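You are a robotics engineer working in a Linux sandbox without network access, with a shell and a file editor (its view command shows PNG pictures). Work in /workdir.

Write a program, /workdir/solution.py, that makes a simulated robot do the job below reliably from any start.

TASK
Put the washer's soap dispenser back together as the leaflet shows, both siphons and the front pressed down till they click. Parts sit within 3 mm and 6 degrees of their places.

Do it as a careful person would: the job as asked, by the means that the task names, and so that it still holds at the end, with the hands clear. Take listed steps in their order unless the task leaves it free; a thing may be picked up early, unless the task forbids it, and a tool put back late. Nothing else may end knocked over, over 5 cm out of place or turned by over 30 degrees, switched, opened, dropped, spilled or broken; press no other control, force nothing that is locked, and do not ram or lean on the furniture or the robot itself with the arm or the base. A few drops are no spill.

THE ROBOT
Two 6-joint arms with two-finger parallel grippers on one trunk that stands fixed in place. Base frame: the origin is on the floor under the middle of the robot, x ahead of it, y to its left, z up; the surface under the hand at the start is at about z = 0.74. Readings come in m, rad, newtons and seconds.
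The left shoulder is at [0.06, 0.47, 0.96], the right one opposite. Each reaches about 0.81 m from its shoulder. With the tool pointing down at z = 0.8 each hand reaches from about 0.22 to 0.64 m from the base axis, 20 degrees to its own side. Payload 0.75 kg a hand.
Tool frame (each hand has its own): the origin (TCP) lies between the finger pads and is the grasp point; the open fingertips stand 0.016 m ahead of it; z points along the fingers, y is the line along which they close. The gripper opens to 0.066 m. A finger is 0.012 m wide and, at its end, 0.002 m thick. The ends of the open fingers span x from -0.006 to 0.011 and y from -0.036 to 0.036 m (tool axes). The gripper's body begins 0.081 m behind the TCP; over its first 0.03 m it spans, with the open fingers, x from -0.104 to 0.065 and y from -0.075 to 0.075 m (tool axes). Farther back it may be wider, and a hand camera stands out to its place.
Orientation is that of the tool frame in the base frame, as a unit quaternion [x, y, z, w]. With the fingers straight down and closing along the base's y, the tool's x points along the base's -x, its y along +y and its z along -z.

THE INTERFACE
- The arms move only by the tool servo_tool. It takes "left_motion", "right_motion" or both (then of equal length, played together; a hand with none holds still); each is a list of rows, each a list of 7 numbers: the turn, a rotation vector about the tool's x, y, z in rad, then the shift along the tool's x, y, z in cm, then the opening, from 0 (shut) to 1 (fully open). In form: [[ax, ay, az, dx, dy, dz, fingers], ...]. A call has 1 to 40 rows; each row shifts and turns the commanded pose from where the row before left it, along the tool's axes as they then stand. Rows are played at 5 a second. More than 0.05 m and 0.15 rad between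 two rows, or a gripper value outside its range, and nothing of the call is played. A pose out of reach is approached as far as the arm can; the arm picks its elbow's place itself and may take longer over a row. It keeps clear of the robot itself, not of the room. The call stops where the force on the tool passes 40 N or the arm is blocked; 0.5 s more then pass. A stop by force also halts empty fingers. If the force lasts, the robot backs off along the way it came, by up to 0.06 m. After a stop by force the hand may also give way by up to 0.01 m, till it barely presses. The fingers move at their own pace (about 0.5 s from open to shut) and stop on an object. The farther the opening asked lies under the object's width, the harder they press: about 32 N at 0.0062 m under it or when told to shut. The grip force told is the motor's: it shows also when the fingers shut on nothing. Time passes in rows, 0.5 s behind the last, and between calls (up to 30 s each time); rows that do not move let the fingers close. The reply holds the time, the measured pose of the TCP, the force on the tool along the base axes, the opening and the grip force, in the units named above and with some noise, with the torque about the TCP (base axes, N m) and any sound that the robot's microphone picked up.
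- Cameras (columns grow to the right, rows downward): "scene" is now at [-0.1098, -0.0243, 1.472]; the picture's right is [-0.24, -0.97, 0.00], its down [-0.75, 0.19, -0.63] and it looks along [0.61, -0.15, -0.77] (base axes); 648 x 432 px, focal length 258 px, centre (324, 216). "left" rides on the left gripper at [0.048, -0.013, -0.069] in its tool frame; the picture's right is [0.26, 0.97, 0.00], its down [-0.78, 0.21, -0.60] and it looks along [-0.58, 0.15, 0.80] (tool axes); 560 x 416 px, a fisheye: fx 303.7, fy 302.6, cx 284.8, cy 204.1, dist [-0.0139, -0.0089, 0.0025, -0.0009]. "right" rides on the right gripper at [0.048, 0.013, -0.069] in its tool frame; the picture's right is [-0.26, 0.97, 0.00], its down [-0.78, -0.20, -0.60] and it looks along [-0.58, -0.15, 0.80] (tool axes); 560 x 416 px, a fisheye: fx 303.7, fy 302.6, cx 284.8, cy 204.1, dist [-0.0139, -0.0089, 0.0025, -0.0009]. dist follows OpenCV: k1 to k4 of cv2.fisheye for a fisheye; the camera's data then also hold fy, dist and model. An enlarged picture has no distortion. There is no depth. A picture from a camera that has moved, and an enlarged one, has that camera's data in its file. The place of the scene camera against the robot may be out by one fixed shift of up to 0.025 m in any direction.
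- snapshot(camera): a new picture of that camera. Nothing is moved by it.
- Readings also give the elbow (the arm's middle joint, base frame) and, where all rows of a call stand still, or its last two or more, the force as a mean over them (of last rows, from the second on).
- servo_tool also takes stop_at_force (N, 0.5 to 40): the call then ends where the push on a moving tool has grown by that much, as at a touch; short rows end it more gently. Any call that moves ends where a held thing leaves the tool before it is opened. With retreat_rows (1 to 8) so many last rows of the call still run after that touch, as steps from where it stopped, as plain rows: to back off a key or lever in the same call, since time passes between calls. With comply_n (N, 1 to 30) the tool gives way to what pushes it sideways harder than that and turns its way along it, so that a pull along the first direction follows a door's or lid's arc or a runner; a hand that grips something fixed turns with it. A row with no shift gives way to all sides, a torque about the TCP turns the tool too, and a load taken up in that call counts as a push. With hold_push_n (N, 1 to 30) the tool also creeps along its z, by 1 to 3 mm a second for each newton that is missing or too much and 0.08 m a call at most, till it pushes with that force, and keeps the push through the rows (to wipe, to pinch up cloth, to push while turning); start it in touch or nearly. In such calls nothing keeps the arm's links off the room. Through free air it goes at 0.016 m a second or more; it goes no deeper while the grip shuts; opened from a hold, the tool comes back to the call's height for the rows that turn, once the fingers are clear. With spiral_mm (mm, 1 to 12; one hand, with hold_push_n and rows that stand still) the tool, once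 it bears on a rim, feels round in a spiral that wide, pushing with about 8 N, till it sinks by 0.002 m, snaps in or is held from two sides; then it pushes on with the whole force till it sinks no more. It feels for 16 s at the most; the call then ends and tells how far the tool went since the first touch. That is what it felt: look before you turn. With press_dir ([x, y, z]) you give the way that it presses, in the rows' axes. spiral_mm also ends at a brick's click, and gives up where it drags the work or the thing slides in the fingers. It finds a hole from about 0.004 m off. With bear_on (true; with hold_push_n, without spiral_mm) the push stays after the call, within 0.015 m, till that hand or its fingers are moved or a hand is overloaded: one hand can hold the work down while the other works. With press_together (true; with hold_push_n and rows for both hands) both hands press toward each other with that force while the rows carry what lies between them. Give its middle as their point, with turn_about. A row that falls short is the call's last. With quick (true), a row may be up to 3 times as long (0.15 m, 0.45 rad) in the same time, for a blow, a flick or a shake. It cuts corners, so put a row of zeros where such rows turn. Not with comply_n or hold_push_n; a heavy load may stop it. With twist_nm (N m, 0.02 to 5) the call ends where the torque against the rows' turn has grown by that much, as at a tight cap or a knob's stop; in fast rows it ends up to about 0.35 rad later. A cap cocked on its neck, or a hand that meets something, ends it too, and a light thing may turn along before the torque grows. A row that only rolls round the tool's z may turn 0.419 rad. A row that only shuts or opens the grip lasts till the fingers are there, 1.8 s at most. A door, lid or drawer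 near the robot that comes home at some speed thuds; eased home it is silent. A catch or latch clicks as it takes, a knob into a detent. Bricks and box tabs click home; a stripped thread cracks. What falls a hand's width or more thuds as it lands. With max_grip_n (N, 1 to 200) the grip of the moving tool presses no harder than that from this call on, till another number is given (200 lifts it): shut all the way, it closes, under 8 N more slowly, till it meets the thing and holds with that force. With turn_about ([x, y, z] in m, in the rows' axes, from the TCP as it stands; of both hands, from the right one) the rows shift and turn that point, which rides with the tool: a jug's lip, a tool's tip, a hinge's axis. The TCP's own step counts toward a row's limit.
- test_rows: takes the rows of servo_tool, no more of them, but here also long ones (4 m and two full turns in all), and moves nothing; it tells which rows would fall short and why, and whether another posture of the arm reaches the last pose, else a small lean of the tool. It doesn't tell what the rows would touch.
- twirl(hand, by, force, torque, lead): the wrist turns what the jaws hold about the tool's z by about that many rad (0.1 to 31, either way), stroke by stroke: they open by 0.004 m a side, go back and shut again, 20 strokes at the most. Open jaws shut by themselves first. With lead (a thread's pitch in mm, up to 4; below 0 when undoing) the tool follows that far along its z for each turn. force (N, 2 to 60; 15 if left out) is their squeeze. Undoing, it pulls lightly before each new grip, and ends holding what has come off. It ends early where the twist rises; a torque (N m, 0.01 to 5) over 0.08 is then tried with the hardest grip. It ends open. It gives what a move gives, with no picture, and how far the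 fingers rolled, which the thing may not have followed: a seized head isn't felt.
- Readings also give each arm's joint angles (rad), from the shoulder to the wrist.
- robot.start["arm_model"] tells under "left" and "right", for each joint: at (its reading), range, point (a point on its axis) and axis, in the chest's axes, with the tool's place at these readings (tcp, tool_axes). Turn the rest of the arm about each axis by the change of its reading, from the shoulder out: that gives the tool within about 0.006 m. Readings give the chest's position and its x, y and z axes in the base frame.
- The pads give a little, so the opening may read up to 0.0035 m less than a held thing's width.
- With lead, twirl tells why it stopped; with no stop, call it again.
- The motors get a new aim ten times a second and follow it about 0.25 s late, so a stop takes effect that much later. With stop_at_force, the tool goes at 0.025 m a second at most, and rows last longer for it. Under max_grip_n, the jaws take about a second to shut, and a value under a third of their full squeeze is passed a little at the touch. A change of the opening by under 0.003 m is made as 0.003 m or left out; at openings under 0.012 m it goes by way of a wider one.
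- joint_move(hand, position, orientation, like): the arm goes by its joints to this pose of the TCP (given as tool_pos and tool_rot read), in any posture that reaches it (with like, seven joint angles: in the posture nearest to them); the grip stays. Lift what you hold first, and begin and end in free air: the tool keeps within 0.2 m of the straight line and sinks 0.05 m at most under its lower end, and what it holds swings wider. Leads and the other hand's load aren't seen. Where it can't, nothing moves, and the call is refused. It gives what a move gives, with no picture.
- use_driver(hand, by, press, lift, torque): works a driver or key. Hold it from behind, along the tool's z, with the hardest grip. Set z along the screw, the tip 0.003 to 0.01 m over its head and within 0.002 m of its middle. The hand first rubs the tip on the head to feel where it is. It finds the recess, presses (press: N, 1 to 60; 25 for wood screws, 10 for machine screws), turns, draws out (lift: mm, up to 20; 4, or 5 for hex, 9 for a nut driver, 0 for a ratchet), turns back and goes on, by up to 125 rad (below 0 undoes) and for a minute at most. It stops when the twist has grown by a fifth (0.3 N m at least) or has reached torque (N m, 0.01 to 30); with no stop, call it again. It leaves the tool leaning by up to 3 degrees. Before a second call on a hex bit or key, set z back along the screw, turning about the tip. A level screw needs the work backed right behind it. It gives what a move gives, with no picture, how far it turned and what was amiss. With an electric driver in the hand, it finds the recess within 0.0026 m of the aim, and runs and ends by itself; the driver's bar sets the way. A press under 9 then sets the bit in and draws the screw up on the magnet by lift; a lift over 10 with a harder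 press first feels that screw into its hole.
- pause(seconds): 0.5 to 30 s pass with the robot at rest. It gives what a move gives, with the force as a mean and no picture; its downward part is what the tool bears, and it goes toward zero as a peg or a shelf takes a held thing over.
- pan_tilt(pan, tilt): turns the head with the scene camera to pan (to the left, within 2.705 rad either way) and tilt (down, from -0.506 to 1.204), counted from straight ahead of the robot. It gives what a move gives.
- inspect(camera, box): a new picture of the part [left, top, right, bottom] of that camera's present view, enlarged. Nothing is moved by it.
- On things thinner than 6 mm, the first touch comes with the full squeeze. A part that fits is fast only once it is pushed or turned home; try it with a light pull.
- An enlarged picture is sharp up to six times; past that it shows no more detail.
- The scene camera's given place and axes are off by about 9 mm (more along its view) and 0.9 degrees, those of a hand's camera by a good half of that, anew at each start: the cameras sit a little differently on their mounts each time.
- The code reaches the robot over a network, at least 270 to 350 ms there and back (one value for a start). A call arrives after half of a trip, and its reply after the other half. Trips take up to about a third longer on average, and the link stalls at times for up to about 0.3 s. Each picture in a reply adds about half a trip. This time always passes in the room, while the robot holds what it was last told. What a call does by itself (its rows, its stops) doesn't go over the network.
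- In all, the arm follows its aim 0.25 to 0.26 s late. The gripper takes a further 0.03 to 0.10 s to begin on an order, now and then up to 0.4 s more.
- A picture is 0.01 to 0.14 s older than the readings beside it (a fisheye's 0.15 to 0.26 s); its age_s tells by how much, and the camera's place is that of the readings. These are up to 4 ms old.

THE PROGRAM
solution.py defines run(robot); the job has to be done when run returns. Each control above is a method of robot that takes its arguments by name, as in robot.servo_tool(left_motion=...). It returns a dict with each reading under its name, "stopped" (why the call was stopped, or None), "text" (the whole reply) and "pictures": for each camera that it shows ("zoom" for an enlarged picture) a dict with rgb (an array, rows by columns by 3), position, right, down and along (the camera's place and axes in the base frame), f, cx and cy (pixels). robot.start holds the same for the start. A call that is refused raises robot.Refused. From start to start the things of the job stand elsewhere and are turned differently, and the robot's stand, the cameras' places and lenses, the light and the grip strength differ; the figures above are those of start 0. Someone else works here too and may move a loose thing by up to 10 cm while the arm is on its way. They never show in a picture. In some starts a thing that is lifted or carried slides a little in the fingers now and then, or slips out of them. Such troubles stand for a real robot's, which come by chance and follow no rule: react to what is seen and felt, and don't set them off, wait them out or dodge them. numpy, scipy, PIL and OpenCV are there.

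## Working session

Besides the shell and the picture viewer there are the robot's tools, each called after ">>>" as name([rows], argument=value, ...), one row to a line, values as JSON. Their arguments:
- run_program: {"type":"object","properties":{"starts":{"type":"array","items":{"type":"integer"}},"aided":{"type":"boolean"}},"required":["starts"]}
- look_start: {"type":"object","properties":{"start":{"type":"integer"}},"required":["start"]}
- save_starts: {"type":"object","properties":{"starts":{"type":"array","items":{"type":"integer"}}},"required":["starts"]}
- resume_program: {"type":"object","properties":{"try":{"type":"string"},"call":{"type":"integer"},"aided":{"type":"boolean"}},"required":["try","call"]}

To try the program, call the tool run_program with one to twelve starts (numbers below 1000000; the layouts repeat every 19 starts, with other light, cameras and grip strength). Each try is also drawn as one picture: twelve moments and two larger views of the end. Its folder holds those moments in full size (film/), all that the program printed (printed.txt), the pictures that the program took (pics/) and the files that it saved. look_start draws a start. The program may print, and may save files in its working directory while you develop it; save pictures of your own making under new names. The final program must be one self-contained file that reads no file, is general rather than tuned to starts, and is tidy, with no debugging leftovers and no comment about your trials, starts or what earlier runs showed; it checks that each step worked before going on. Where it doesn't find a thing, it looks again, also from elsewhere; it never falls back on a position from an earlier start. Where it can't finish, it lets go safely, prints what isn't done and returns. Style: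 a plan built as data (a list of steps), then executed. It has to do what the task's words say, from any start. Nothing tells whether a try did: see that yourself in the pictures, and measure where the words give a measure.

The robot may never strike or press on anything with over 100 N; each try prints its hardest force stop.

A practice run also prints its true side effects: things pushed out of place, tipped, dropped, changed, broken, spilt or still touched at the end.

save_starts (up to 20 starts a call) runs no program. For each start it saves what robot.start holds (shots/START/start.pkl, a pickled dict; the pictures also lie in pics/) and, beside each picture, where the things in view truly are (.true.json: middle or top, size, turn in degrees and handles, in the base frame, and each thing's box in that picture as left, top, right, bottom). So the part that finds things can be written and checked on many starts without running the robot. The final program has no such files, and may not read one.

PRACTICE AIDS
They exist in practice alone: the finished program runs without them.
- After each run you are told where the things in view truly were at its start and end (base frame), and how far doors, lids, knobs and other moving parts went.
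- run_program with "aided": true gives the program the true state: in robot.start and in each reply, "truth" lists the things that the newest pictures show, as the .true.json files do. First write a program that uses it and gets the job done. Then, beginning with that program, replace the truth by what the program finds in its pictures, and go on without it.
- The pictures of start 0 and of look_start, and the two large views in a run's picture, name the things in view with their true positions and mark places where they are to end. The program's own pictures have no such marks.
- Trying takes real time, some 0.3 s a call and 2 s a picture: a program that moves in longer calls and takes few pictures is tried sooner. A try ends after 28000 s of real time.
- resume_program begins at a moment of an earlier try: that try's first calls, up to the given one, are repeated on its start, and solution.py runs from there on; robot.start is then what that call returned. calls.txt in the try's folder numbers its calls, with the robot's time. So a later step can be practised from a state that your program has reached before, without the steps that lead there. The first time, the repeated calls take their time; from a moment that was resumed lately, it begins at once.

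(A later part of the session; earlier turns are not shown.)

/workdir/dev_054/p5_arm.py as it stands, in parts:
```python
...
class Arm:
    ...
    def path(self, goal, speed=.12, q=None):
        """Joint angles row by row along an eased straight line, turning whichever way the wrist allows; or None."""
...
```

>>> run_program(starts=[49,50,51,52,53,54,55,56,57,58], aided=false)

```text
start 49: the program ran to its end; ended at 752 s after 267 calls; force stops 0; side effects: none; picture: runs/054_start49/film.png
truly, at the start (base frame, m): soap dispenser middle [0.36, 0.191, 0.765], turned 114.0 degrees; soap divider middle [0.345, -0.298, 0.778], turned -90.0 degrees; prewash insert middle [0.327, -0.134, 0.778], turned -166.0 degrees; bleach siphon middle [0.301, -0.225, 0.774], turned -90.0 degrees; softener siphon middle [0.389, -0.225, 0.774], turned -90.0 degrees; dispenser front middle [0.345, -0.372, 0.786], turned -90.0 degrees; draining board middle [0.345, -0.24, 0.752], turned -90.0 degrees; network plug middle [0.466, -0.438, 0.746], turned 90.0 degrees; network plug middle [0.466, -0.482, 0.746], turned 90.0 degrees; dispenser leaflet middle [0.68, 0.109, 0.873], turned -97.0 degrees; blue network lead middle [0.598, -0.46, 0.743]; power plug middle [0.468, -0.538, 0.745], turned 90.0 degrees
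truly, at the end (base frame, m): soap dispenser middle [0.354, 0.107, 0.765], turned -89.0 degrees; soap divider middle [0.327, 0.127, 0.776], turned 91.0 degrees; prewash insert middle [0.385, 0.183, 0.776], turned -89.0 degrees; bleach siphon middle [0.385, 0.102, 0.775], turned 90.0 degrees; softener siphon middle [0.386, 0.029, 0.775], turned -90.0 degrees; dispenser front middle [0.356, -0.024, 0.78], turned -89.0 degrees; bottom letter boxes door middle [0.447, -0.606, 1.07], turned to 0.0 degrees (shut 0.0, open 105.0); network plug middle [0.466, -0.438, 0.746], turned 90.0 degrees; network plug middle [0.466, -0.482, 0.746], turned 90.0 degrees; third letter boxes door middle [0.447, -0.606, 1.21], turned to 0.0 degrees (shut 0.0, open 105.0); draining board middle [0.344, -0.24, 0.752], turned -90.0 degrees; power plug middle [0.468, -0.538, 0.745], turned 90.0 degrees; teal t-shirt middle [0.53, 0.533, 0.781], its own corners (two of the hem, then the upper outer ends) [[0.594, 0.533, 0.746], [0.533, 0.53, 0.746], [0.495, 0.627, 0.746], [0.58, 0.452, 0.746]], the middle of its top edge [0.455, 0.562, 0.751], 18% lying open; blue network lead middle [0.598, -0.46, 0.743]; power plug middle [0.468, -0.582, 0.745], turned 90.0 degrees; black power lead middle [0.598, -0.56, 0.742]
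truly, parts that move: bottom letter boxes door turns from 0 (shut) to 105 (open) degrees: 0 at the start, 0 to 0 on the way, 0 at the end; third letter boxes door turns from 0 (shut) to 105 (open) degrees: 0 at the start, 0 to 0 on the way, 0 at the end
Trouble: the tray is not where it was
Trouble: the right hand was stopped: stopped in row 10 (right hand): the held thing left the tool; the commanded pose is now the measured one
The dispenser is put together.

start 50: the program ran to its end; ended at 805 s after 305 calls; force stops 0; side effects: none; picture: runs/054_start50/film.png
truly, at the start (base frame, m): soap dispenser middle [0.395, 0.151, 0.765], turned -103.0 degrees; soap divider middle [0.345, -0.298, 0.778], turned -90.0 degrees; prewash insert middle [0.342, -0.036, 0.775], turned 10.0 degrees; bleach siphon middle [0.301, -0.225, 0.774], turned -90.0 degrees; softener siphon middle [0.389, -0.225, 0.774], turned -90.0 degrees; dispenser front middle [0.345, -0.372, 0.786], turned -90.0 degrees; draining board middle [0.345, -0.24, 0.752], turned -90.0 degrees; dispenser leaflet middle [0.663, 0.019, 0.873], turned -98.0 degrees; network plug middle [0.466, -0.438, 0.746], turned 90.0 degrees; teal t-shirt middle [0.53, 0.533, 0.781], its own corners (two of the hem, then the upper outer ends) [[0.594, 0.533, 0.746], [0.533, 0.53, 0.746], [0.495, 0.627, 0.746], [0.58, 0.452, 0.746]], the middle of its top edge [0.455, 0.562, 0.751], 18% lying open
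truly, at the end (base frame, m): soap dispenser middle [0.339, 0.122, 0.765], turned -90.0 degrees; soap divider middle [0.312, 0.142, 0.776], turned 90.0 degrees; prewash insert middle [0.371, 0.198, 0.776], turned 90.0 degrees; bleach siphon middle [0.37, 0.117, 0.775], turned 91.0 degrees; softener siphon middle [0.37, 0.044, 0.775], turned -89.0 degrees; dispenser front middle [0.34, -0.009, 0.78], turned -90.0 degrees; bottom letter boxes door middle [0.447, -0.606, 1.07], turned to 0.0 degrees (shut 0.0, open 105.0); network plug middle [0.466, -0.438, 0.746], turned 90.0 degrees; network plug middle [0.466, -0.482, 0.746], turned 90.0 degrees; third letter boxes door middle [0.447, -0.606, 1.21], turned to 0.0 degrees (shut 0.0, open 105.0); draining board middle [0.345, -0.24, 0.752], turned -90.0 degrees; power plug middle [0.468, -0.538, 0.745], turned 90.0 degrees; teal t-shirt middle [0.53, 0.533, 0.781], its own corners (two of the hem, then the upper outer ends) [[0.594, 0.533, 0.746], [0.533, 0.53, 0.746], [0.495, 0.627, 0.746], [0.58, 0.452, 0.746]], the middle of its top edge [0.455, 0.562, 0.751], 18% lying open; blue network lead middle [0.598, -0.46, 0.743]; power plug middle [0.468, -0.582, 0.745], turned 90.0 degrees; black power lead middle [0.598, -0.56, 0.742]
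truly, parts that move: bottom letter boxes door turns from 0 (shut) to 105 (open) degrees: 0 at the start, 0 to 0 on the way, 0 at the end; third letter boxes door turns from 0 (shut) to 105 (open) degrees: 0 at the start, 0 to 0 on the way, 0 at the end
Trouble: the tray is not where it was
The dispenser is put together.

start 51: the program ran to its end; ended at 819 s after 307 calls; force stops 0; side effects: none; picture: runs/054_start51/film.png
truly, at the start (base frame, m): soap dispenser middle [0.441, 0.12, 0.765], turned -104.0 degrees; soap divider middle [0.421, -0.276, 0.778], turned -92.0 degrees; prewash insert middle [0.368, -0.113, 0.778], turned 161.0 degrees; bleach siphon middle [0.379, -0.202, 0.774], turned -92.0 degrees; softener siphon middle [0.467, -0.205, 0.774], turned -92.0 degrees; dispenser front middle [0.418, -0.351, 0.786], turned -92.0 degrees; draining board middle [0.422, -0.218, 0.752], turned -92.0 degrees
truly, at the end (base frame, m): soap dispenser middle [0.406, 0.137, 0.765], turned -90.0 degrees; soap divider middle [0.378, 0.156, 0.776], turned 90.0 degrees; prewash insert middle [0.436, 0.213, 0.776], turned 91.0 degrees; bleach siphon middle [0.437, 0.132, 0.775], turned 91.0 degrees; softener siphon middle [0.437, 0.059, 0.775], turned -89.0 degrees; dispenser front middle [0.406, 0.006, 0.78], turned -90.0 degrees; bottom letter boxes door middle [0.547, -0.606, 1.07], turned to 0.0 degrees (shut 0.0, open 105.0); network plug middle [0.566, -0.438, 0.746], turned 90.0 degrees; draining board middle [0.422, -0.219, 0.752], turned -92.0 degrees; network plug middle [0.566, -0.482, 0.746], turned 90.0 degrees; third letter boxes door middle [0.547, -0.606, 1.21], turned to 0.0 degrees (shut 0.0, open 105.0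); teal t-shirt middle [0.63, 0.533, 0.781], its own corners (two of the hem, then the upper outer ends) [[0.694, 0.533, 0.746], [0.633, 0.53, 0.746], [0.595, 0.627, 0.746], [0.68, 0.452, 0.746]], the middle of its top edge [0.555, 0.562, 0.751], 18% lying open; blue network lead middle [0.698, -0.46, 0.743]; second letter boxes door middle [0.547, -0.606, 1.35], turned to 0.0 degrees (shut 0.0, open 105.0); black power lead middle [0.698, -0.56, 0.742]; washing tub middle [0.715, 0.54, 0.777], turned 0.0 degrees
truly, parts that move: bottom letter boxes door turns from 0 (shut) to 105 (open) degrees: 0 at the start, 0 to 0 on the way, 0 at the end; third letter boxes door turns from 0 (shut) to 105 (open) degrees: 0 at the start, 0 to 0 on the way, 0 at the end; second letter boxes door turns from 0 (shut) to 105 (open) degrees: 0 at the start, 0 to 0 on the way, 0 at the end
Trouble: the tray is not where it was
Trouble: the left hand was stopped: stopped in row 8 (left hand): the held thing left the tool; the commanded pose is now the measured one
The dispenser is put together.

start 52: the program ran to its end; ended at 675 s after 255 calls; force stops 0; side effects: none; picture: runs/054_start52/film.png
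truly, at the start (base frame, m): soap dispenser middle [0.407, 0.13, 0.765], turned -46.0 degrees; soap divider middle [0.345, -0.298, 0.778], turned -90.0 degrees; prewash insert middle [0.398, -0.075, 0.778], turned 90.0 degrees; bleach siphon middle [0.318, -0.237, 0.774], turned -73.0 degrees; softener siphon middle [0.389, -0.225, 0.774], turned -90.0 degrees; dispenser front middle [0.345, -0.372, 0.786], turned -90.0 degrees; draining board middle [0.345, -0.24, 0.752], turned -90.0 degrees; network plug middle [0.466, -0.438, 0.746], turned 90.0 degrees; dispenser leaflet middle [0.683, -0.045, 0.873], turned -85.0 degrees
truly, at the end (base frame, m): soap dispenser middle [0.349, 0.105, 0.765], turned -94.0 degrees; soap divider middle [0.323, 0.127, 0.776], turned 86.0 degrees; prewash insert middle [0.384, 0.18, 0.776], turned -93.0 degrees; bleach siphon middle [0.38, 0.098, 0.775], turned 86.0 degrees; softener siphon middle [0.375, 0.025, 0.775], turned 86.0 degrees; dispenser front middle [0.341, -0.026, 0.78], turned -93.0 degrees; bottom letter boxes door middle [0.447, -0.606, 1.07], turned to 0.0 degrees (shut 0.0, open 105.0); network plug middle [0.466, -0.438, 0.746], turned 90.0 degrees; third letter boxes door middle [0.447, -0.606, 1.21], turned to 0.0 degrees (shut 0.0, open 105.0); network plug middle [0.466, -0.482, 0.746], turned 90.0 degrees; draining board middle [0.345, -0.24, 0.752], turned -90.0 degrees; power plug middle [0.468, -0.538, 0.745], turned 90.0 degrees; teal t-shirt middle [0.529, 0.533, 0.781], its own corners (two of the hem, then the upper outer ends) [[0.594, 0.533, 0.746], [0.533, 0.531, 0.746], [0.495, 0.627, 0.746], [0.58, 0.452, 0.746]], the middle of its top edge [0.454, 0.562, 0.751], 18% lying open; blue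 network lead middle [0.598, -0.46, 0.743]; power plug middle [0.468, -0.582, 0.745], turned 90.0 degrees; black power lead middle [0.598, -0.56, 0.742]
truly, parts that move: bottom letter boxes door turns from 0 (shut) to 105 (open) degrees: 0 at the start, 0 to 0 on the way, 0 at the end; third letter boxes door turns from 0 (shut) to 105 (open) degrees: 0 at the start, 0 to 0 on the way, 0 at the end
Trouble: the tray is not where it was
The dispenser is put together.

start 53: the program ran to its end; ended at 744 s after 281 calls; force stops 0; side effects: none; picture: runs/054_start53/film.png
truly, at the start (base frame, m): soap dispenser middle [0.364, 0.156, 0.765], turned 102.0 degrees; soap divider middle [0.345, -0.298, 0.778], turned -90.0 degrees; prewash insert middle [0.345, -0.118, 0.778], turned -90.0 degrees; bleach siphon middle [0.315, -0.229, 0.774], turned 150.0 degrees; softener siphon middle [0.389, -0.225, 0.774], turned -90.0 degrees; dispenser front middle [0.345, -0.372, 0.786], turned -90.0 degrees; draining board middle [0.345, -0.24, 0.752], turned -90.0 degrees; dispenser leaflet middle [0.67, 0.051, 0.873], turned -86.0 degrees; network plug middle [0.466, -0.438, 0.746], turned 90.0 degrees
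truly, at the end (base frame, m): soap dispenser middle [0.35, 0.105, 0.765], turned -91.0 degrees; soap divider middle [0.323, 0.125, 0.776], turned 89.0 degrees; prewash insert middle [0.382, 0.181, 0.776], turned -90.0 degrees; bleach siphon middle [0.381, 0.099, 0.775], turned 88.0 degrees; softener siphon middle [0.38, 0.026, 0.775], turned 89.0 degrees; dispenser front middle [0.348, -0.026, 0.78], turned -91.0 degrees; bottom letter boxes door middle [0.447, -0.606, 1.07], turned to 0.0 degrees (shut 0.0, open 105.0); network plug middle [0.466, -0.438, 0.746], turned 90.0 degrees; network plug middle [0.466, -0.482, 0.746], turned 90.0 degrees; third letter boxes door middle [0.447, -0.606, 1.21], turned to 0.0 degrees (shut 0.0, open 105.0); draining board middle [0.345, -0.24, 0.752], turned -90.0 degrees; power plug middle [0.468, -0.538, 0.745], turned 90.0 degrees; teal t-shirt middle [0.53, 0.533, 0.781], its own corners (two of the hem, then the upper outer ends) [[0.594, 0.533, 0.746], [0.533, 0.53, 0.746], [0.495, 0.627, 0.746], [0.58, 0.452, 0.746]], the middle of its top edge [0.455, 0.562, 0.751], 18% lying open; blue network lead middle [0.598, -0.46, 0.743]; power plug middle [0.468, -0.582, 0.745], turned 90.0 degrees; black power lead middle [0.598, -0.56, 0.742]
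truly, parts that move: bottom letter boxes door turns from 0 (shut) to 105 (open) degrees: 0 at the start, 0 to 0 on the way, 0 at the end; third letter boxes door turns from 0 (shut) to 105 (open) degrees: 0 at the start, 0 to 0 on the way, 0 at the end
The dispenser is put together.

start 54: the program ran to its end; ended at 671 s after 258 calls; force stops 0; side effects: none; picture: runs/054_start54/film.png
truly, at the start (base frame, m): soap dispenser middle [0.387, 0.125, 0.765], turned 109.0 degrees; soap divider middle [0.34, -0.39, 0.778], turned -91.0 degrees; prewash insert middle [0.343, -0.138, 0.776], turned -174.0 degrees; bleach siphon middle [0.29, -0.298, 0.774], turned -109.0 degrees; softener siphon middle [0.385, -0.318, 0.774], turned -91.0 degrees; dispenser front middle [0.338, -0.464, 0.786], turned -91.0 degrees; draining board middle [0.341, -0.332, 0.752], turned -91.0 degrees; dispenser leaflet middle [0.68, 0.022, 0.873], turned -104.0 degrees; network plug middle [0.466, -0.538, 0.746], turned 90.0 degrees; network plug middle [0.466, -0.582, 0.746], turned 90.0 degrees
truly, at the end (base frame, m): soap dispenser middle [0.348, 0.023, 0.765], turned -86.0 degrees; soap divider middle [0.319, 0.042, 0.776], turned 94.0 degrees; prewash insert middle [0.372, 0.102, 0.776], turned -86.0 degrees; bleach siphon middle [0.379, 0.02, 0.775], turned 93.0 degrees; softener siphon middle [0.384, -0.052, 0.775], turned 95.0 degrees; dispenser front middle [0.357, -0.107, 0.78], turned -86.0 degrees; teal t-shirt middle [0.53, 0.433, 0.781], its own corners (two of the hem, then the upper outer ends) [[0.594, 0.433, 0.746], [0.533, 0.43, 0.746], [0.495, 0.527, 0.746], [0.58, 0.352, 0.746]], the middle of its top edge [0.455, 0.462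, 0.751], 18% lying open; draining board middle [0.34, -0.332, 0.752], turned -91.0 degrees; network plug middle [0.466, -0.538, 0.746], turned 90.0 degrees; bottom letter boxes door middle [0.447, -0.706, 1.07], turned to 0.0 degrees (shut 0.0, open 105.0); network plug middle [0.466, -0.582, 0.746], turned 90.0 degrees; washing tub middle [0.615, 0.44, 0.777], turned 0.0 degrees; blue network lead middle [0.598, -0.56, 0.743]; third letter boxes door middle [0.447, -0.706, 1.21], turned to 0.0 degrees (shut 0.0, open 105.0); power plug middle [0.468, -0.638, 0.745], turned 90.0 degrees; orange t-shirt middle [0.696, 0.445, 0.783], its own corners (two of the hem, then the upper outer ends) [[0.716, 0.489, 0.746], [0.711, 0.423, 0.747], [0.72, 0.362, 0.746], [0.659, 0.51, 0.746]], the middle of its top edge [0.711, 0.399, 0.793], 16% lying open
truly, parts that move: bottom letter boxes door turns from 0 (shut) to 105 (open) degrees: 0 at the start, 0 to 0 on the way, 0 at the end; third letter boxes door turns from 0 (shut) to 105 (open) degrees: 0 at the start, 0 to 0 on the way, 0 at the end
The dispenser is put together.

start 55: the program ran to its end; ended at 702 s after 269 calls; force stops 0; side effects: none; picture: runs/054_start55/film.png
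truly, at the start (base frame, m): soap dispenser middle [0.39, 0.171, 0.765], turned -125.0 degrees; soap divider middle [0.345, -0.298, 0.778], turned -90.0 degrees; prewash insert middle [0.376, -0.131, 0.778], turned 17.0 degrees; bleach siphon middle [0.301, -0.225, 0.774], turned -90.0 degrees; softener siphon middle [0.389, -0.225, 0.774], turned -90.0 degrees; dispenser front middle [0.345, -0.372, 0.786], turned -90.0 degrees; draining board middle [0.345, -0.24, 0.752], turned -90.0 degrees
truly, at the end (base frame, m): soap dispenser middle [0.354, 0.108, 0.765], turned -91.0 degrees; soap divider middle [0.327, 0.128, 0.776], turned 89.0 degrees; prewash insert middle [0.386, 0.185, 0.776], turned 89.0 degrees; bleach siphon middle [0.385, 0.102, 0.775], turned 89.0 degrees; softener siphon middle [0.384, 0.029, 0.775], turned 89.0 degrees; dispenser front middle [0.352, -0.023, 0.78], turned -91.0 degrees; bottom letter boxes door middle [0.447, -0.606, 1.07], turned to 0.0 degrees (shut 0.0, open 105.0); network plug middle [0.466, -0.438, 0.746], turned 90.0 degrees; third letter boxes door middle [0.447, -0.606, 1.21], turned to 0.0 degrees (shut 0.0, open 105.0); network plug middle [0.466, -0.482, 0.746], turned 90.0 degrees; draining board middle [0.343, -0.241, 0.752], turned -90.0 degrees; power plug middle [0.468, -0.538, 0.745], turned 90.0 degrees; teal t-shirt middle [0.53, 0.533, 0.781], its own corners (two of the hem, then the upper outer ends) [[0.594, 0.533, 0.746], [0.533, 0.53, 0.746], [0.495, 0.627, 0.746], [0.58, 0.452, 0.746]], the middle of its top edge [0.455, 0.562, 0.751], 18% lying open; blue network lead middle [0.598, -0.46, 0.743]; power plug middle [0.468, -0.582, 0.745], turned 90.0 degrees; black power lead middle [0.598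, -0.56, 0.742]
truly, parts that move: bottom letter boxes door turns from 0 (shut) to 105 (open) degrees: 0 at the start, 0 to 0 on the way, 0 at the end; third letter boxes door turns from 0 (shut) to 105 (open) degrees: 0 at the start, 0 to 0 on the way, 0 at the end
Trouble: the left hand was stopped: stopped in row 16 (left hand): the held thing left the tool; the commanded pose is now the measured one
The dispenser is put together.

start 56: the program ran to its end; ended at 664 s after 250 calls; force stops 0; side effects: none; picture: runs/054_start56/film.png
truly, at the start (base frame, m): soap dispenser middle [0.421, 0.132, 0.765], turned 42.0 degrees; soap divider middle [0.417, -0.331, 0.778], turned -88.0 degrees; prewash insert middle [0.374, -0.158, 0.778], turned -2.0 degrees; bleach siphon middle [0.392, -0.251, 0.774], turned -76.0 degrees; softener siphon middle [0.458, -0.256, 0.774], turned -88.0 degrees; dispenser front middle [0.42, -0.405, 0.786], turned -88.0 degrees; draining board middle [0.415, -0.273, 0.752], turned -88.0 degrees
truly, at the end (base frame, m): soap dispenser middle [0.403, 0.074, 0.765], turned -87.0 degrees; soap divider middle [0.374, 0.093, 0.776], turned 93.0 degrees; prewash insert middle [0.429, 0.153, 0.776], turned -87.0 degrees; bleach siphon middle [0.434, 0.071, 0.775], turned -88.0 degrees; softener siphon middle [0.437, -0.002, 0.775], turned 93.0 degrees; dispenser front middle [0.409, -0.057, 0.78], turned -87.0 degrees; draining board middle [0.415, -0.273, 0.752], turned -88.0 degrees; bottom letter boxes door middle [0.547, -0.656, 1.07], turned to 0.0 degrees (shut 0.0, open 105.0); network plug middle [0.566, -0.488, 0.746], turned 90.0 degrees; network plug middle [0.566, -0.532, 0.746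], turned 90.0 degrees; teal t-shirt middle [0.63, 0.483, 0.781], its own corners (two of the hem, then the upper outer ends) [[0.694, 0.483, 0.746], [0.633, 0.48, 0.746], [0.595, 0.577, 0.746], [0.68, 0.402, 0.746]], the middle of its top edge [0.555, 0.512, 0.751], 18% lying open; third letter boxes door middle [0.547, -0.656, 1.21], turned to 0.0 degrees (shut 0.0, open 105.0); power plug middle [0.568, -0.588, 0.745], turned 90.0 degrees; power plug middle [0.568, -0.632, 0.745], turned 90.0 degrees; blue network lead middle [0.698, -0.51, 0.743]; washing tub middle [0.715, 0.49, 0.777], turned 0.0 degrees
truly, parts that move: bottom letter boxes door turns from 0 (shut) to 105 (open) degrees: 0 at the start, 0 to 0 on the way, 0 at the end; third letter boxes door turns from 0 (shut) to 105 (open) degrees: 0 at the start, 0 to 0 on the way, 0 at the end; second letter boxes door turns from 0 (shut) to 105 (open) degrees: 0 at the start, 0 to 0 on the way, 0 at the end
The dispenser is put together.

start 57: the program ran to its end; ended at 889 s after 325 calls; force stops 0; side effects: none; picture: runs/054_start57/film.png
truly, at the start (base frame, m): soap dispenser middle [0.447, 0.073, 0.765], turned -164.0 degrees; soap divider middle [0.429, -0.348, 0.778], turned -82.0 degrees; prewash insert middle [0.448, -0.154, 0.778], turned -97.0 degrees; bleach siphon middle [0.364, -0.247, 0.774], turned 76.0 degrees; softener siphon middle [0.442, -0.257, 0.774], turned -172.0 degrees; dispenser front middle [0.439, -0.422, 0.786], turned -82.0 degrees; draining board middle [0.421, -0.29, 0.752], turned -82.0 degrees
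truly, at the end (base frame, m): soap dispenser middle [0.405, 0.067, 0.765], turned -92.0 degrees; soap divider middle [0.379, 0.087, 0.776], turned 88.0 degrees; prewash insert middle [0.439, 0.143, 0.776], turned -92.0 degrees; bleach siphon middle [0.436, 0.06, 0.775], turned -93.0 degrees; softener siphon middle [0.434, -0.013, 0.775], turned 87.0 degrees; dispenser front middle [0.401, -0.064, 0.78], turned -92.0 degrees; draining board middle [0.421, -0.289, 0.752], turned -82.0 degrees; teal t-shirt middle [0.63, 0.433, 0.781], its own corners (two of the hem, then the upper outer ends) [[0.694, 0.433, 0.746], [0.633, 0.431, 0.746], [0.595, 0.527, 0.746], [0.68, 0.352, 0.746]], the middle of its top edge [0.554, 0.462, 0.751], 18% lying open; network plug middle [0.566, -0.538, 0.746], turned 90.0 degrees; bottom letter boxes door middle [0.547, -0.706, 1.07], turned to 0.0 degrees (shut 0.0, open 105.0); network plug middle [0.566, -0.582, 0.746], turned 90.0 degrees; third letter boxes door middle [0.547, -0.706, 1.21], turned to 0.0 degrees (shut 0.0, open 105.0); washing tub middle [0.715, 0.44, 0.777], turned 0.0 degrees; power plug middle [0.568, -0.638, 0.745], turned 90.0 degrees; blue network lead middle [0.698, -0.56, 0.743]; power plug middle [0.568, -0.682, 0.745], turned 90.0 degrees
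truly, parts that move: bottom letter boxes door turns from 0 (shut) to 105 (open) degrees: 0 at the start, 0 to 0 on the way, 0 at the end; third letter boxes door turns from 0 (shut) to 105 (open) degrees: 0 at the start, 0 to 0 on the way, 0 at the end
Trouble: the tray is not where it was
Trouble: the right hand was stopped: stopped in row 14 (right hand): the held thing left the tool; the commanded pose is now the measured one
The dispenser is put together.

start 58: the program ran to its end; ended at 665 s after 253 calls; force stops 0; side effects: none; picture: runs/054_start58/film.png
truly, at the start (base frame, m): soap dispenser middle [0.395, 0.146, 0.765], turned 0.0 degrees; soap divider middle [0.356, -0.314, 0.778], turned -93.0 degrees; prewash insert middle [0.42, -0.096, 0.778], turned 134.0 degrees; bleach siphon middle [0.331, -0.256, 0.774], turned 141.0 degrees; softener siphon middle [0.404, -0.243, 0.774], turned -93.0 degrees; dispenser front middle [0.353, -0.388, 0.786], turned -93.0 degrees; draining board middle [0.359, -0.256, 0.752], turned -93.0 degrees; network plug middle [0.516, -0.488, 0.746], turned 90.0 degrees; dispenser leaflet middle [0.743, 0.054, 0.873], turned -88.0 degrees
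truly, at the end (base frame, m): soap dispenser middle [0.363, 0.104, 0.765], turned -92.0 degrees; soap divider middle [0.336, 0.124, 0.776], turned 89.0 degrees; prewash insert middle [0.396, 0.178, 0.776], turned -92.0 degrees; bleach siphon middle [0.394, 0.098, 0.775], turned 89.0 degrees; softener siphon middle [0.392, 0.025, 0.775], turned -91.0 degrees; dispenser front middle [0.359, -0.027, 0.78], turned -92.0 degrees; bottom letter boxes door middle [0.497, -0.656, 1.07], turned to 0.0 degrees (shut 0.0, open 105.0); draining board middle [0.36, -0.255, 0.752], turned -93.0 degrees; network plug middle [0.516, -0.488, 0.746], turned 90.0 degrees; teal t-shirt middle [0.58, 0.483, 0.781], its own corners (two of the hem, then the upper outer ends) [[0.644, 0.483, 0.746], [0.583, 0.48, 0.746], [0.545, 0.577, 0.746], [0.63, 0.402, 0.746]], the middle of its top edge [0.505, 0.512, 0.751], 18% lying open; network plug middle [0.516, -0.532, 0.746], turned 90.0 degrees; third letter boxes door middle [0.497, -0.656, 1.21], turned to 0.0 degrees (shut 0.0, open 105.0); power plug middle [0.518, -0.588, 0.745], turned 90.0 degrees; blue network lead middle [0.648, -0.51, 0.743]; power plug middle [0.518, -0.632, 0.745], turned 90.0 degrees; washing tub middle [0.665, 0.49, 0.777], turned 0.0 degrees
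truly, parts that move: bottom letter boxes door turns from 0 (shut) to 105 (open) degrees: 0 at the start, 0 to 0 on the way, 0 at the end; third letter boxes door turns from 0 (shut) to 105 (open) degrees: 0 at the start, 0 to 0 on the way, 0 at the end
The dispenser is put together.
```

```bash
cd /workdir; md5sum solution.py dev_054/solution_final.py; ls runs/054_start49 runs/054_start49/film | head -40; python3 - <<'E'
import numpy as np
# end truth lines: tray, divider, insert, bleach, softener, front  (x, y, z, turn)
R={49:[(.354,.107,.765,-89),(.327,.127,.776,91),(.385,.183,.776,-89),(.385,.102,.775,90),(.386,.029,.775,-90),(.356,-.024,.78,-89)],
50:[(.339,.122,.765,-90),(.312,.142,.776,90),(.371,.198,.776,90),(.37,.117,.775,91),(.37,.044,.775,-89),(.34,-.009,.78,-90)],
51:[(.406,.137,.765,-90),(.378,.156,.776,90),(.436,.213,.776,91),(.437,.132,.775,91),(.437,.059,.775,-89),(.406,.006,.78,-90)],
52:[(.349,.105,.765,-94),(.323,.127,.776,86),(.384,.18,.776,-93),(.38,.098,.775,86),(.375,.025,.775,86),(.341,-.026,.78,-93)],
53:[(.35,.105,.765,-91),(.323,.125,.776,89),(.382,.181,.776,-90),(.381,.099,.775,88),(.38,.026,.775,89),(.348,-.026,.78,-91)],
54:[(.348,.023,.765,-86),(.319,.042,.776,94),(.372,.102,.776,-86),(.379,.02,.775,93),(.384,-.052,.775,95),(.357,-.107,.78,-86)],
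55:[(.354,.108,.765,-91),(.327,.128,.776,89),(.386,.185,.776,89),(.385,.102,.775,89),(.384,.029,.775,89),(.352,-.023,.78,-91)],
56:[(.403,.074,.765,-87),(.374,.093,.776,93),(.429,.153,.776,-87),(.434,.071,.775,-88),(.437,-.002,.775,93),(.409,-.057,.78,-87)],
57:[(.405,.067,.765,-92),(.379,.087,.776,88),(.439,.143,.776,-92),(.436,.06,.775,-93),(.434,-.013,.775,87),(.401,-.064,.78,-92)],
58:[(.363,.104,.765,-92),(.336,.124,.776,89),(.396,.178,.776,-92),(.394,.098,.775,89),(.392,.025,.775,-91),(.359,-.027,.78,-92)]}
seat=[(-20,-27.5,776),(-76.75,31,776),(5,31,775),(78,31,775),(130.3,0,780)]
for s,r in R.items():
    t=r[0]; a=np.radians(t[3]); c,sn=np.cos(a),np.sin(a); out=[]
    for p,q in zip(r[1:],seat):
        d=np.array(p[:2])-t[:2]; l=1000*np.array([c*d[0]+sn*d[1],-sn*d[0]+c*d[1]])
        out.append('%.1fmm/%d°'%(np.linalg.norm([*(l-q[:2]),1000*p[2]-q[2]]),abs((p[3]-t[3]+90)%180-90)))
    print(s,*out)
E
```

```text
19246173aa5f931f3e67da1dd818119c  solution.py
19246173aa5f931f3e67da1dd818119c  dev_054/solution_final.py
runs/054_start49:
calls.txt
film
film.png
pics
printed.txt
solution.py

runs/054_start49/film:
00_0s.png
01_23s.png
02_65s.png
03_90s.png
04_129s.png
05_166s.png
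06_246s.png
07_313s.png
08_388s.png
09_488s.png
10_673s.png
11_752s.png
49 1.0mm/0° 1.9mm/0° 0.5mm/1° 0.7mm/1° 0.8mm/0°
50 0.5mm/0° 1.2mm/0° 0.0mm/1° 0.0mm/1° 1.2mm/0°
51 1.1mm/0° 1.3mm/1° 0.0mm/1° 0.0mm/1° 0.7mm/0°
52 0.1mm/0° 1.4mm/1° 0.5mm/0° 0.5mm/0° 1.5mm/1°
53 0.5mm/0° 0.4mm/1° 0.5mm/1° 0.6mm/0° 0.8mm/0°
54 1.0mm/0° 1.6mm/0° 0.3mm/1° 0.7mm/1° 0.1mm/0°
55 0.5mm/0° 0.9mm/0° 0.5mm/0° 0.6mm/0° 0.8mm/0°
56 0.7mm/0° 1.2mm/0° 0.4mm/1° 1.1mm/0° 1.2mm/0°
57 1.2mm/0° 0.5mm/0° 0.9mm/1° 1.2mm/1° 1.0mm/0°
58 1.0mm/1° 1.8mm/0° 0.2mm/1° 0.7mm/1° 1.0mm/0°
```

```bash
cd /workdir; for s in 49 50 51 52 53 54 55 56 57 58; do echo "== $s"; grep -n -i "click\|snap\b\|thud\|left the tool\|crack" runs/054_start$s/calls.txt | cut -c1-220; done; head -5 runs/054_start49/calls.txt | cut -c1-300
```

```text
== 49
== 50
== 51
== 52
== 53
== 54
== 55
== 56
== 57
== 58
1 1.4 s pan_tilt
2 1.9 s snapshot
3 6.2 s servo_tool
4 10.5 s servo_tool
5 10.9 s inspect
```

View /workdir/runs/054_start57/film.png

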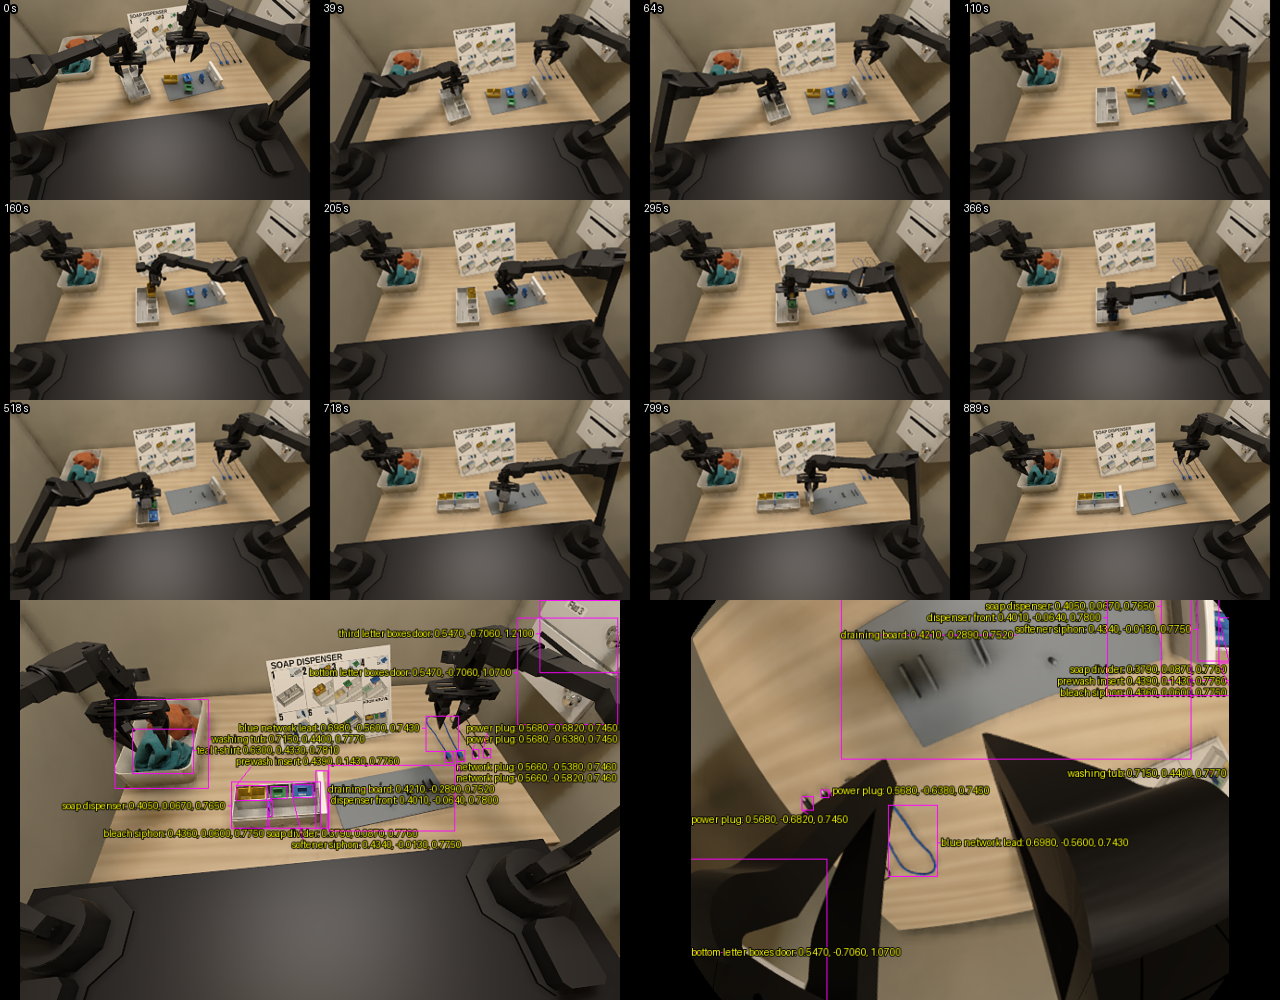

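```bash
cd /workdir; for s in 49 51 55 57; do echo "== $s"; cat runs/054_start$s/printed.txt; awk '{print NF}' runs/054_start$s/calls.txt | sort | uniq -c; ls runs/054_start$s/pics | grep -v json | wc -l; done; ls runs/054_start49/pics | grep -v json | tr '\n' ' '; echo; cat dev/sh.py; sed -n 1,40p runs/054_start49/calls.txt | tr '\n' ';'
```

```text
== 49
Trouble: the tray is not where it was
Trouble: the right hand was stopped: stopped in row 10 (right hand): the held thing left the tool; the commanded pose is now the measured one
The dispenser is put together.
    267 4
67
== 51
Trouble: the tray is not where it was
Trouble: the left hand was stopped: stopped in row 8 (left hand): the held thing left the tool; the commanded pose is now the measured one
The dispenser is put together.
    307 4
70
== 55
Trouble: the left hand was stopped: stopped in row 16 (left hand): the held thing left the tool; the commanded pose is now the measured one
The dispenser is put together.
    269 4
61
== 57
Trouble: the tray is not where it was
Trouble: the right hand was stopped: stopped in row 14 (right hand): the held thing left the tool; the commanded pose is now the measured one
The dispenser is put together.
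    325 4
74
000_left.png 000_right.png 000_scene.png 002_scene.png 006_zoom.png 008_zoom.png 009_zoom.png 012_zoom.png 013_zoom.png 017_left.png 024_left.png 029_zoom.png 032_left.png 036_left.png 038_left.png 053_zoom.png 057_zoom.png 063_zoom.png 066_zoom.png 069_zoom.png 072_zoom.png 080_zoom.png 084_right.png 092_zoom.png 096_zoom.png 099_zoom.png 101_zoom.png 106_right.png 110_right.png 113_right.png 123_right.png 124_zoom.png 129_zoom.png 133_zoom.png 136_zoom.png 140_right.png 145_right.png 150_right.png 168_zoom.png 172_zoom.png 174_zoom.png 179_right.png 183_right.png 189_right.png 206_zoom.png 211_zoom.png 213_zoom.png 215_zoom.png 219_right.png 225_right.png 228_right.png 238_right.png 239_zoom.png 244_left.png 248_left.png 250_left.png 253_left.png 255_left.png 266_zoom.png 270_zoom.png 274_zoom.png 276_zoom.png 280_right.png 289_right.png 290_left.png 292_right.png 293_left.png 
"""sh.py RUN [from to] [cols] [size]: sheet of the overlays"""
import sys,glob,cv2,numpy as np
a=sys.argv; run=sorted(glob.glob('/workdir/runs/'+a[1]+'*'))[0]; fs=sorted(glob.glob(run+'/v*.jpg'))
if len(a)>2:
    if ',' in a[2]: fs=[f for f in fs if int(f[-7:-4]) in map(int,a[2].strip(',').split(','))]
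    else: lo,hi=map(int,a[2].split('-')); fs=[f for f in fs if lo<=int(f[-7:-4])<=hi]
cols=int(a[3]) if len(a)>3 else 4; n=int(a[4]) if len(a)>4 else 420
ims=[]
for f in fs:
    im=cv2.imread(f); s=n/max(im.shape[:2]); im=cv2.resize(im,None,fx=s,fy=s,interpolation=cv2.INTER_AREA if s<1 else cv2.INTER_CUBIC); ims.append(np.pad(im,((0,n-im.shape[0]),(0,n-im.shape[1]),(0,0))))
while len(ims)%cols: ims.append(ims[0]*0)
cv2.imwrite('/tmp/a.jpg',np.vstack([np.hstack(ims[i:i+cols]) for i in range(0,len(ims),cols)]))
1 1.4 s pan_tilt;2 1.9 s snapshot;3 6.2 s servo_tool;4 10.5 s servo_tool;5 10.9 s inspect;6 14.9 s servo_tool;7 15.2 s inspect;8 16.3 s inspect;9 20.4 s servo_tool;10 20.8 s inspect;11 22.6 s inspect;12 32.6 s servo_tool;13 33.0 s snapshot;14 36.0 s servo_tool;15 39.6 s servo_tool;16 42.7 s servo_tool;17 45.8 s servo_tool;18 46.2 s snapshot;19 52.5 s servo_tool;20 57.8 s servo_tool;21 58.3 s inspect;22 64.8 s servo_tool;23 65.2 s snapshot;24 67.8 s servo_tool;25 71.3 s servo_tool;26 71.7 s snapshot;27 75.7 s servo_tool;28 76.1 s snapshot;29 78.6 s servo_tool;30 80.3 s servo_tool;31 84.4 s servo_tool;32 90.4 s servo_tool;33 93.4 s servo_tool;34 95.4 s servo_tool;35 97.3 s servo_tool;36 101.0 s servo_tool;37 107.1 s servo_tool;38 107.5 s inspect;39 111.6 s servo_tool;40 119.7 s servo_tool;
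```

```bash
cd /workdir; cat > dev/ps.py <<'E'
"""ps.py RUN lo hi cols size out: sheet of a try's raw pictures"""
import sys,glob,cv2,numpy as np,os
run,lo,hi,cols,n,out=sys.argv[1],*map(int,sys.argv[2:6]),sys.argv[6]
ims=[]
for f in sorted(glob.glob(f'/workdir/runs/{run}/pics/*.png')):
    k=int(os.path.basename(f)[:3])
    if lo<=k<=hi:
        im=cv2.imread(f); s=n/max(im.shape[:2]); im=cv2.resize(im,None,fx=s,fy=s,interpolation=cv2.INTER_AREA)
        im=np.pad(im,((0,n-im.shape[0]),(0,n-im.shape[1]),(0,0))); cv2.putText(im,os.path.basename(f)[:-4],(3,14),0,.45,(0,255,255),1); ims.append(im)
while len(ims)%cols: ims.append(ims[0]*0)
cv2.imwrite(out,np.vstack([np.hstack(ims[i:i+cols]) for i in range(0,len(ims),cols)]))
E
python3 dev/ps.py 054_start49 9 999 10 190 /tmp/s49.jpg; python3 dev/ps.py 054_start57 9 999 10 190 /tmp/s57.jpg; python3 dev/ps.py 054_start51 9 999 10 190 /tmp/s51.jpg; python3 dev/ps.py 054_start55 9 999 10 190 /tmp/s55.jpg
```

```text
(no output)
```

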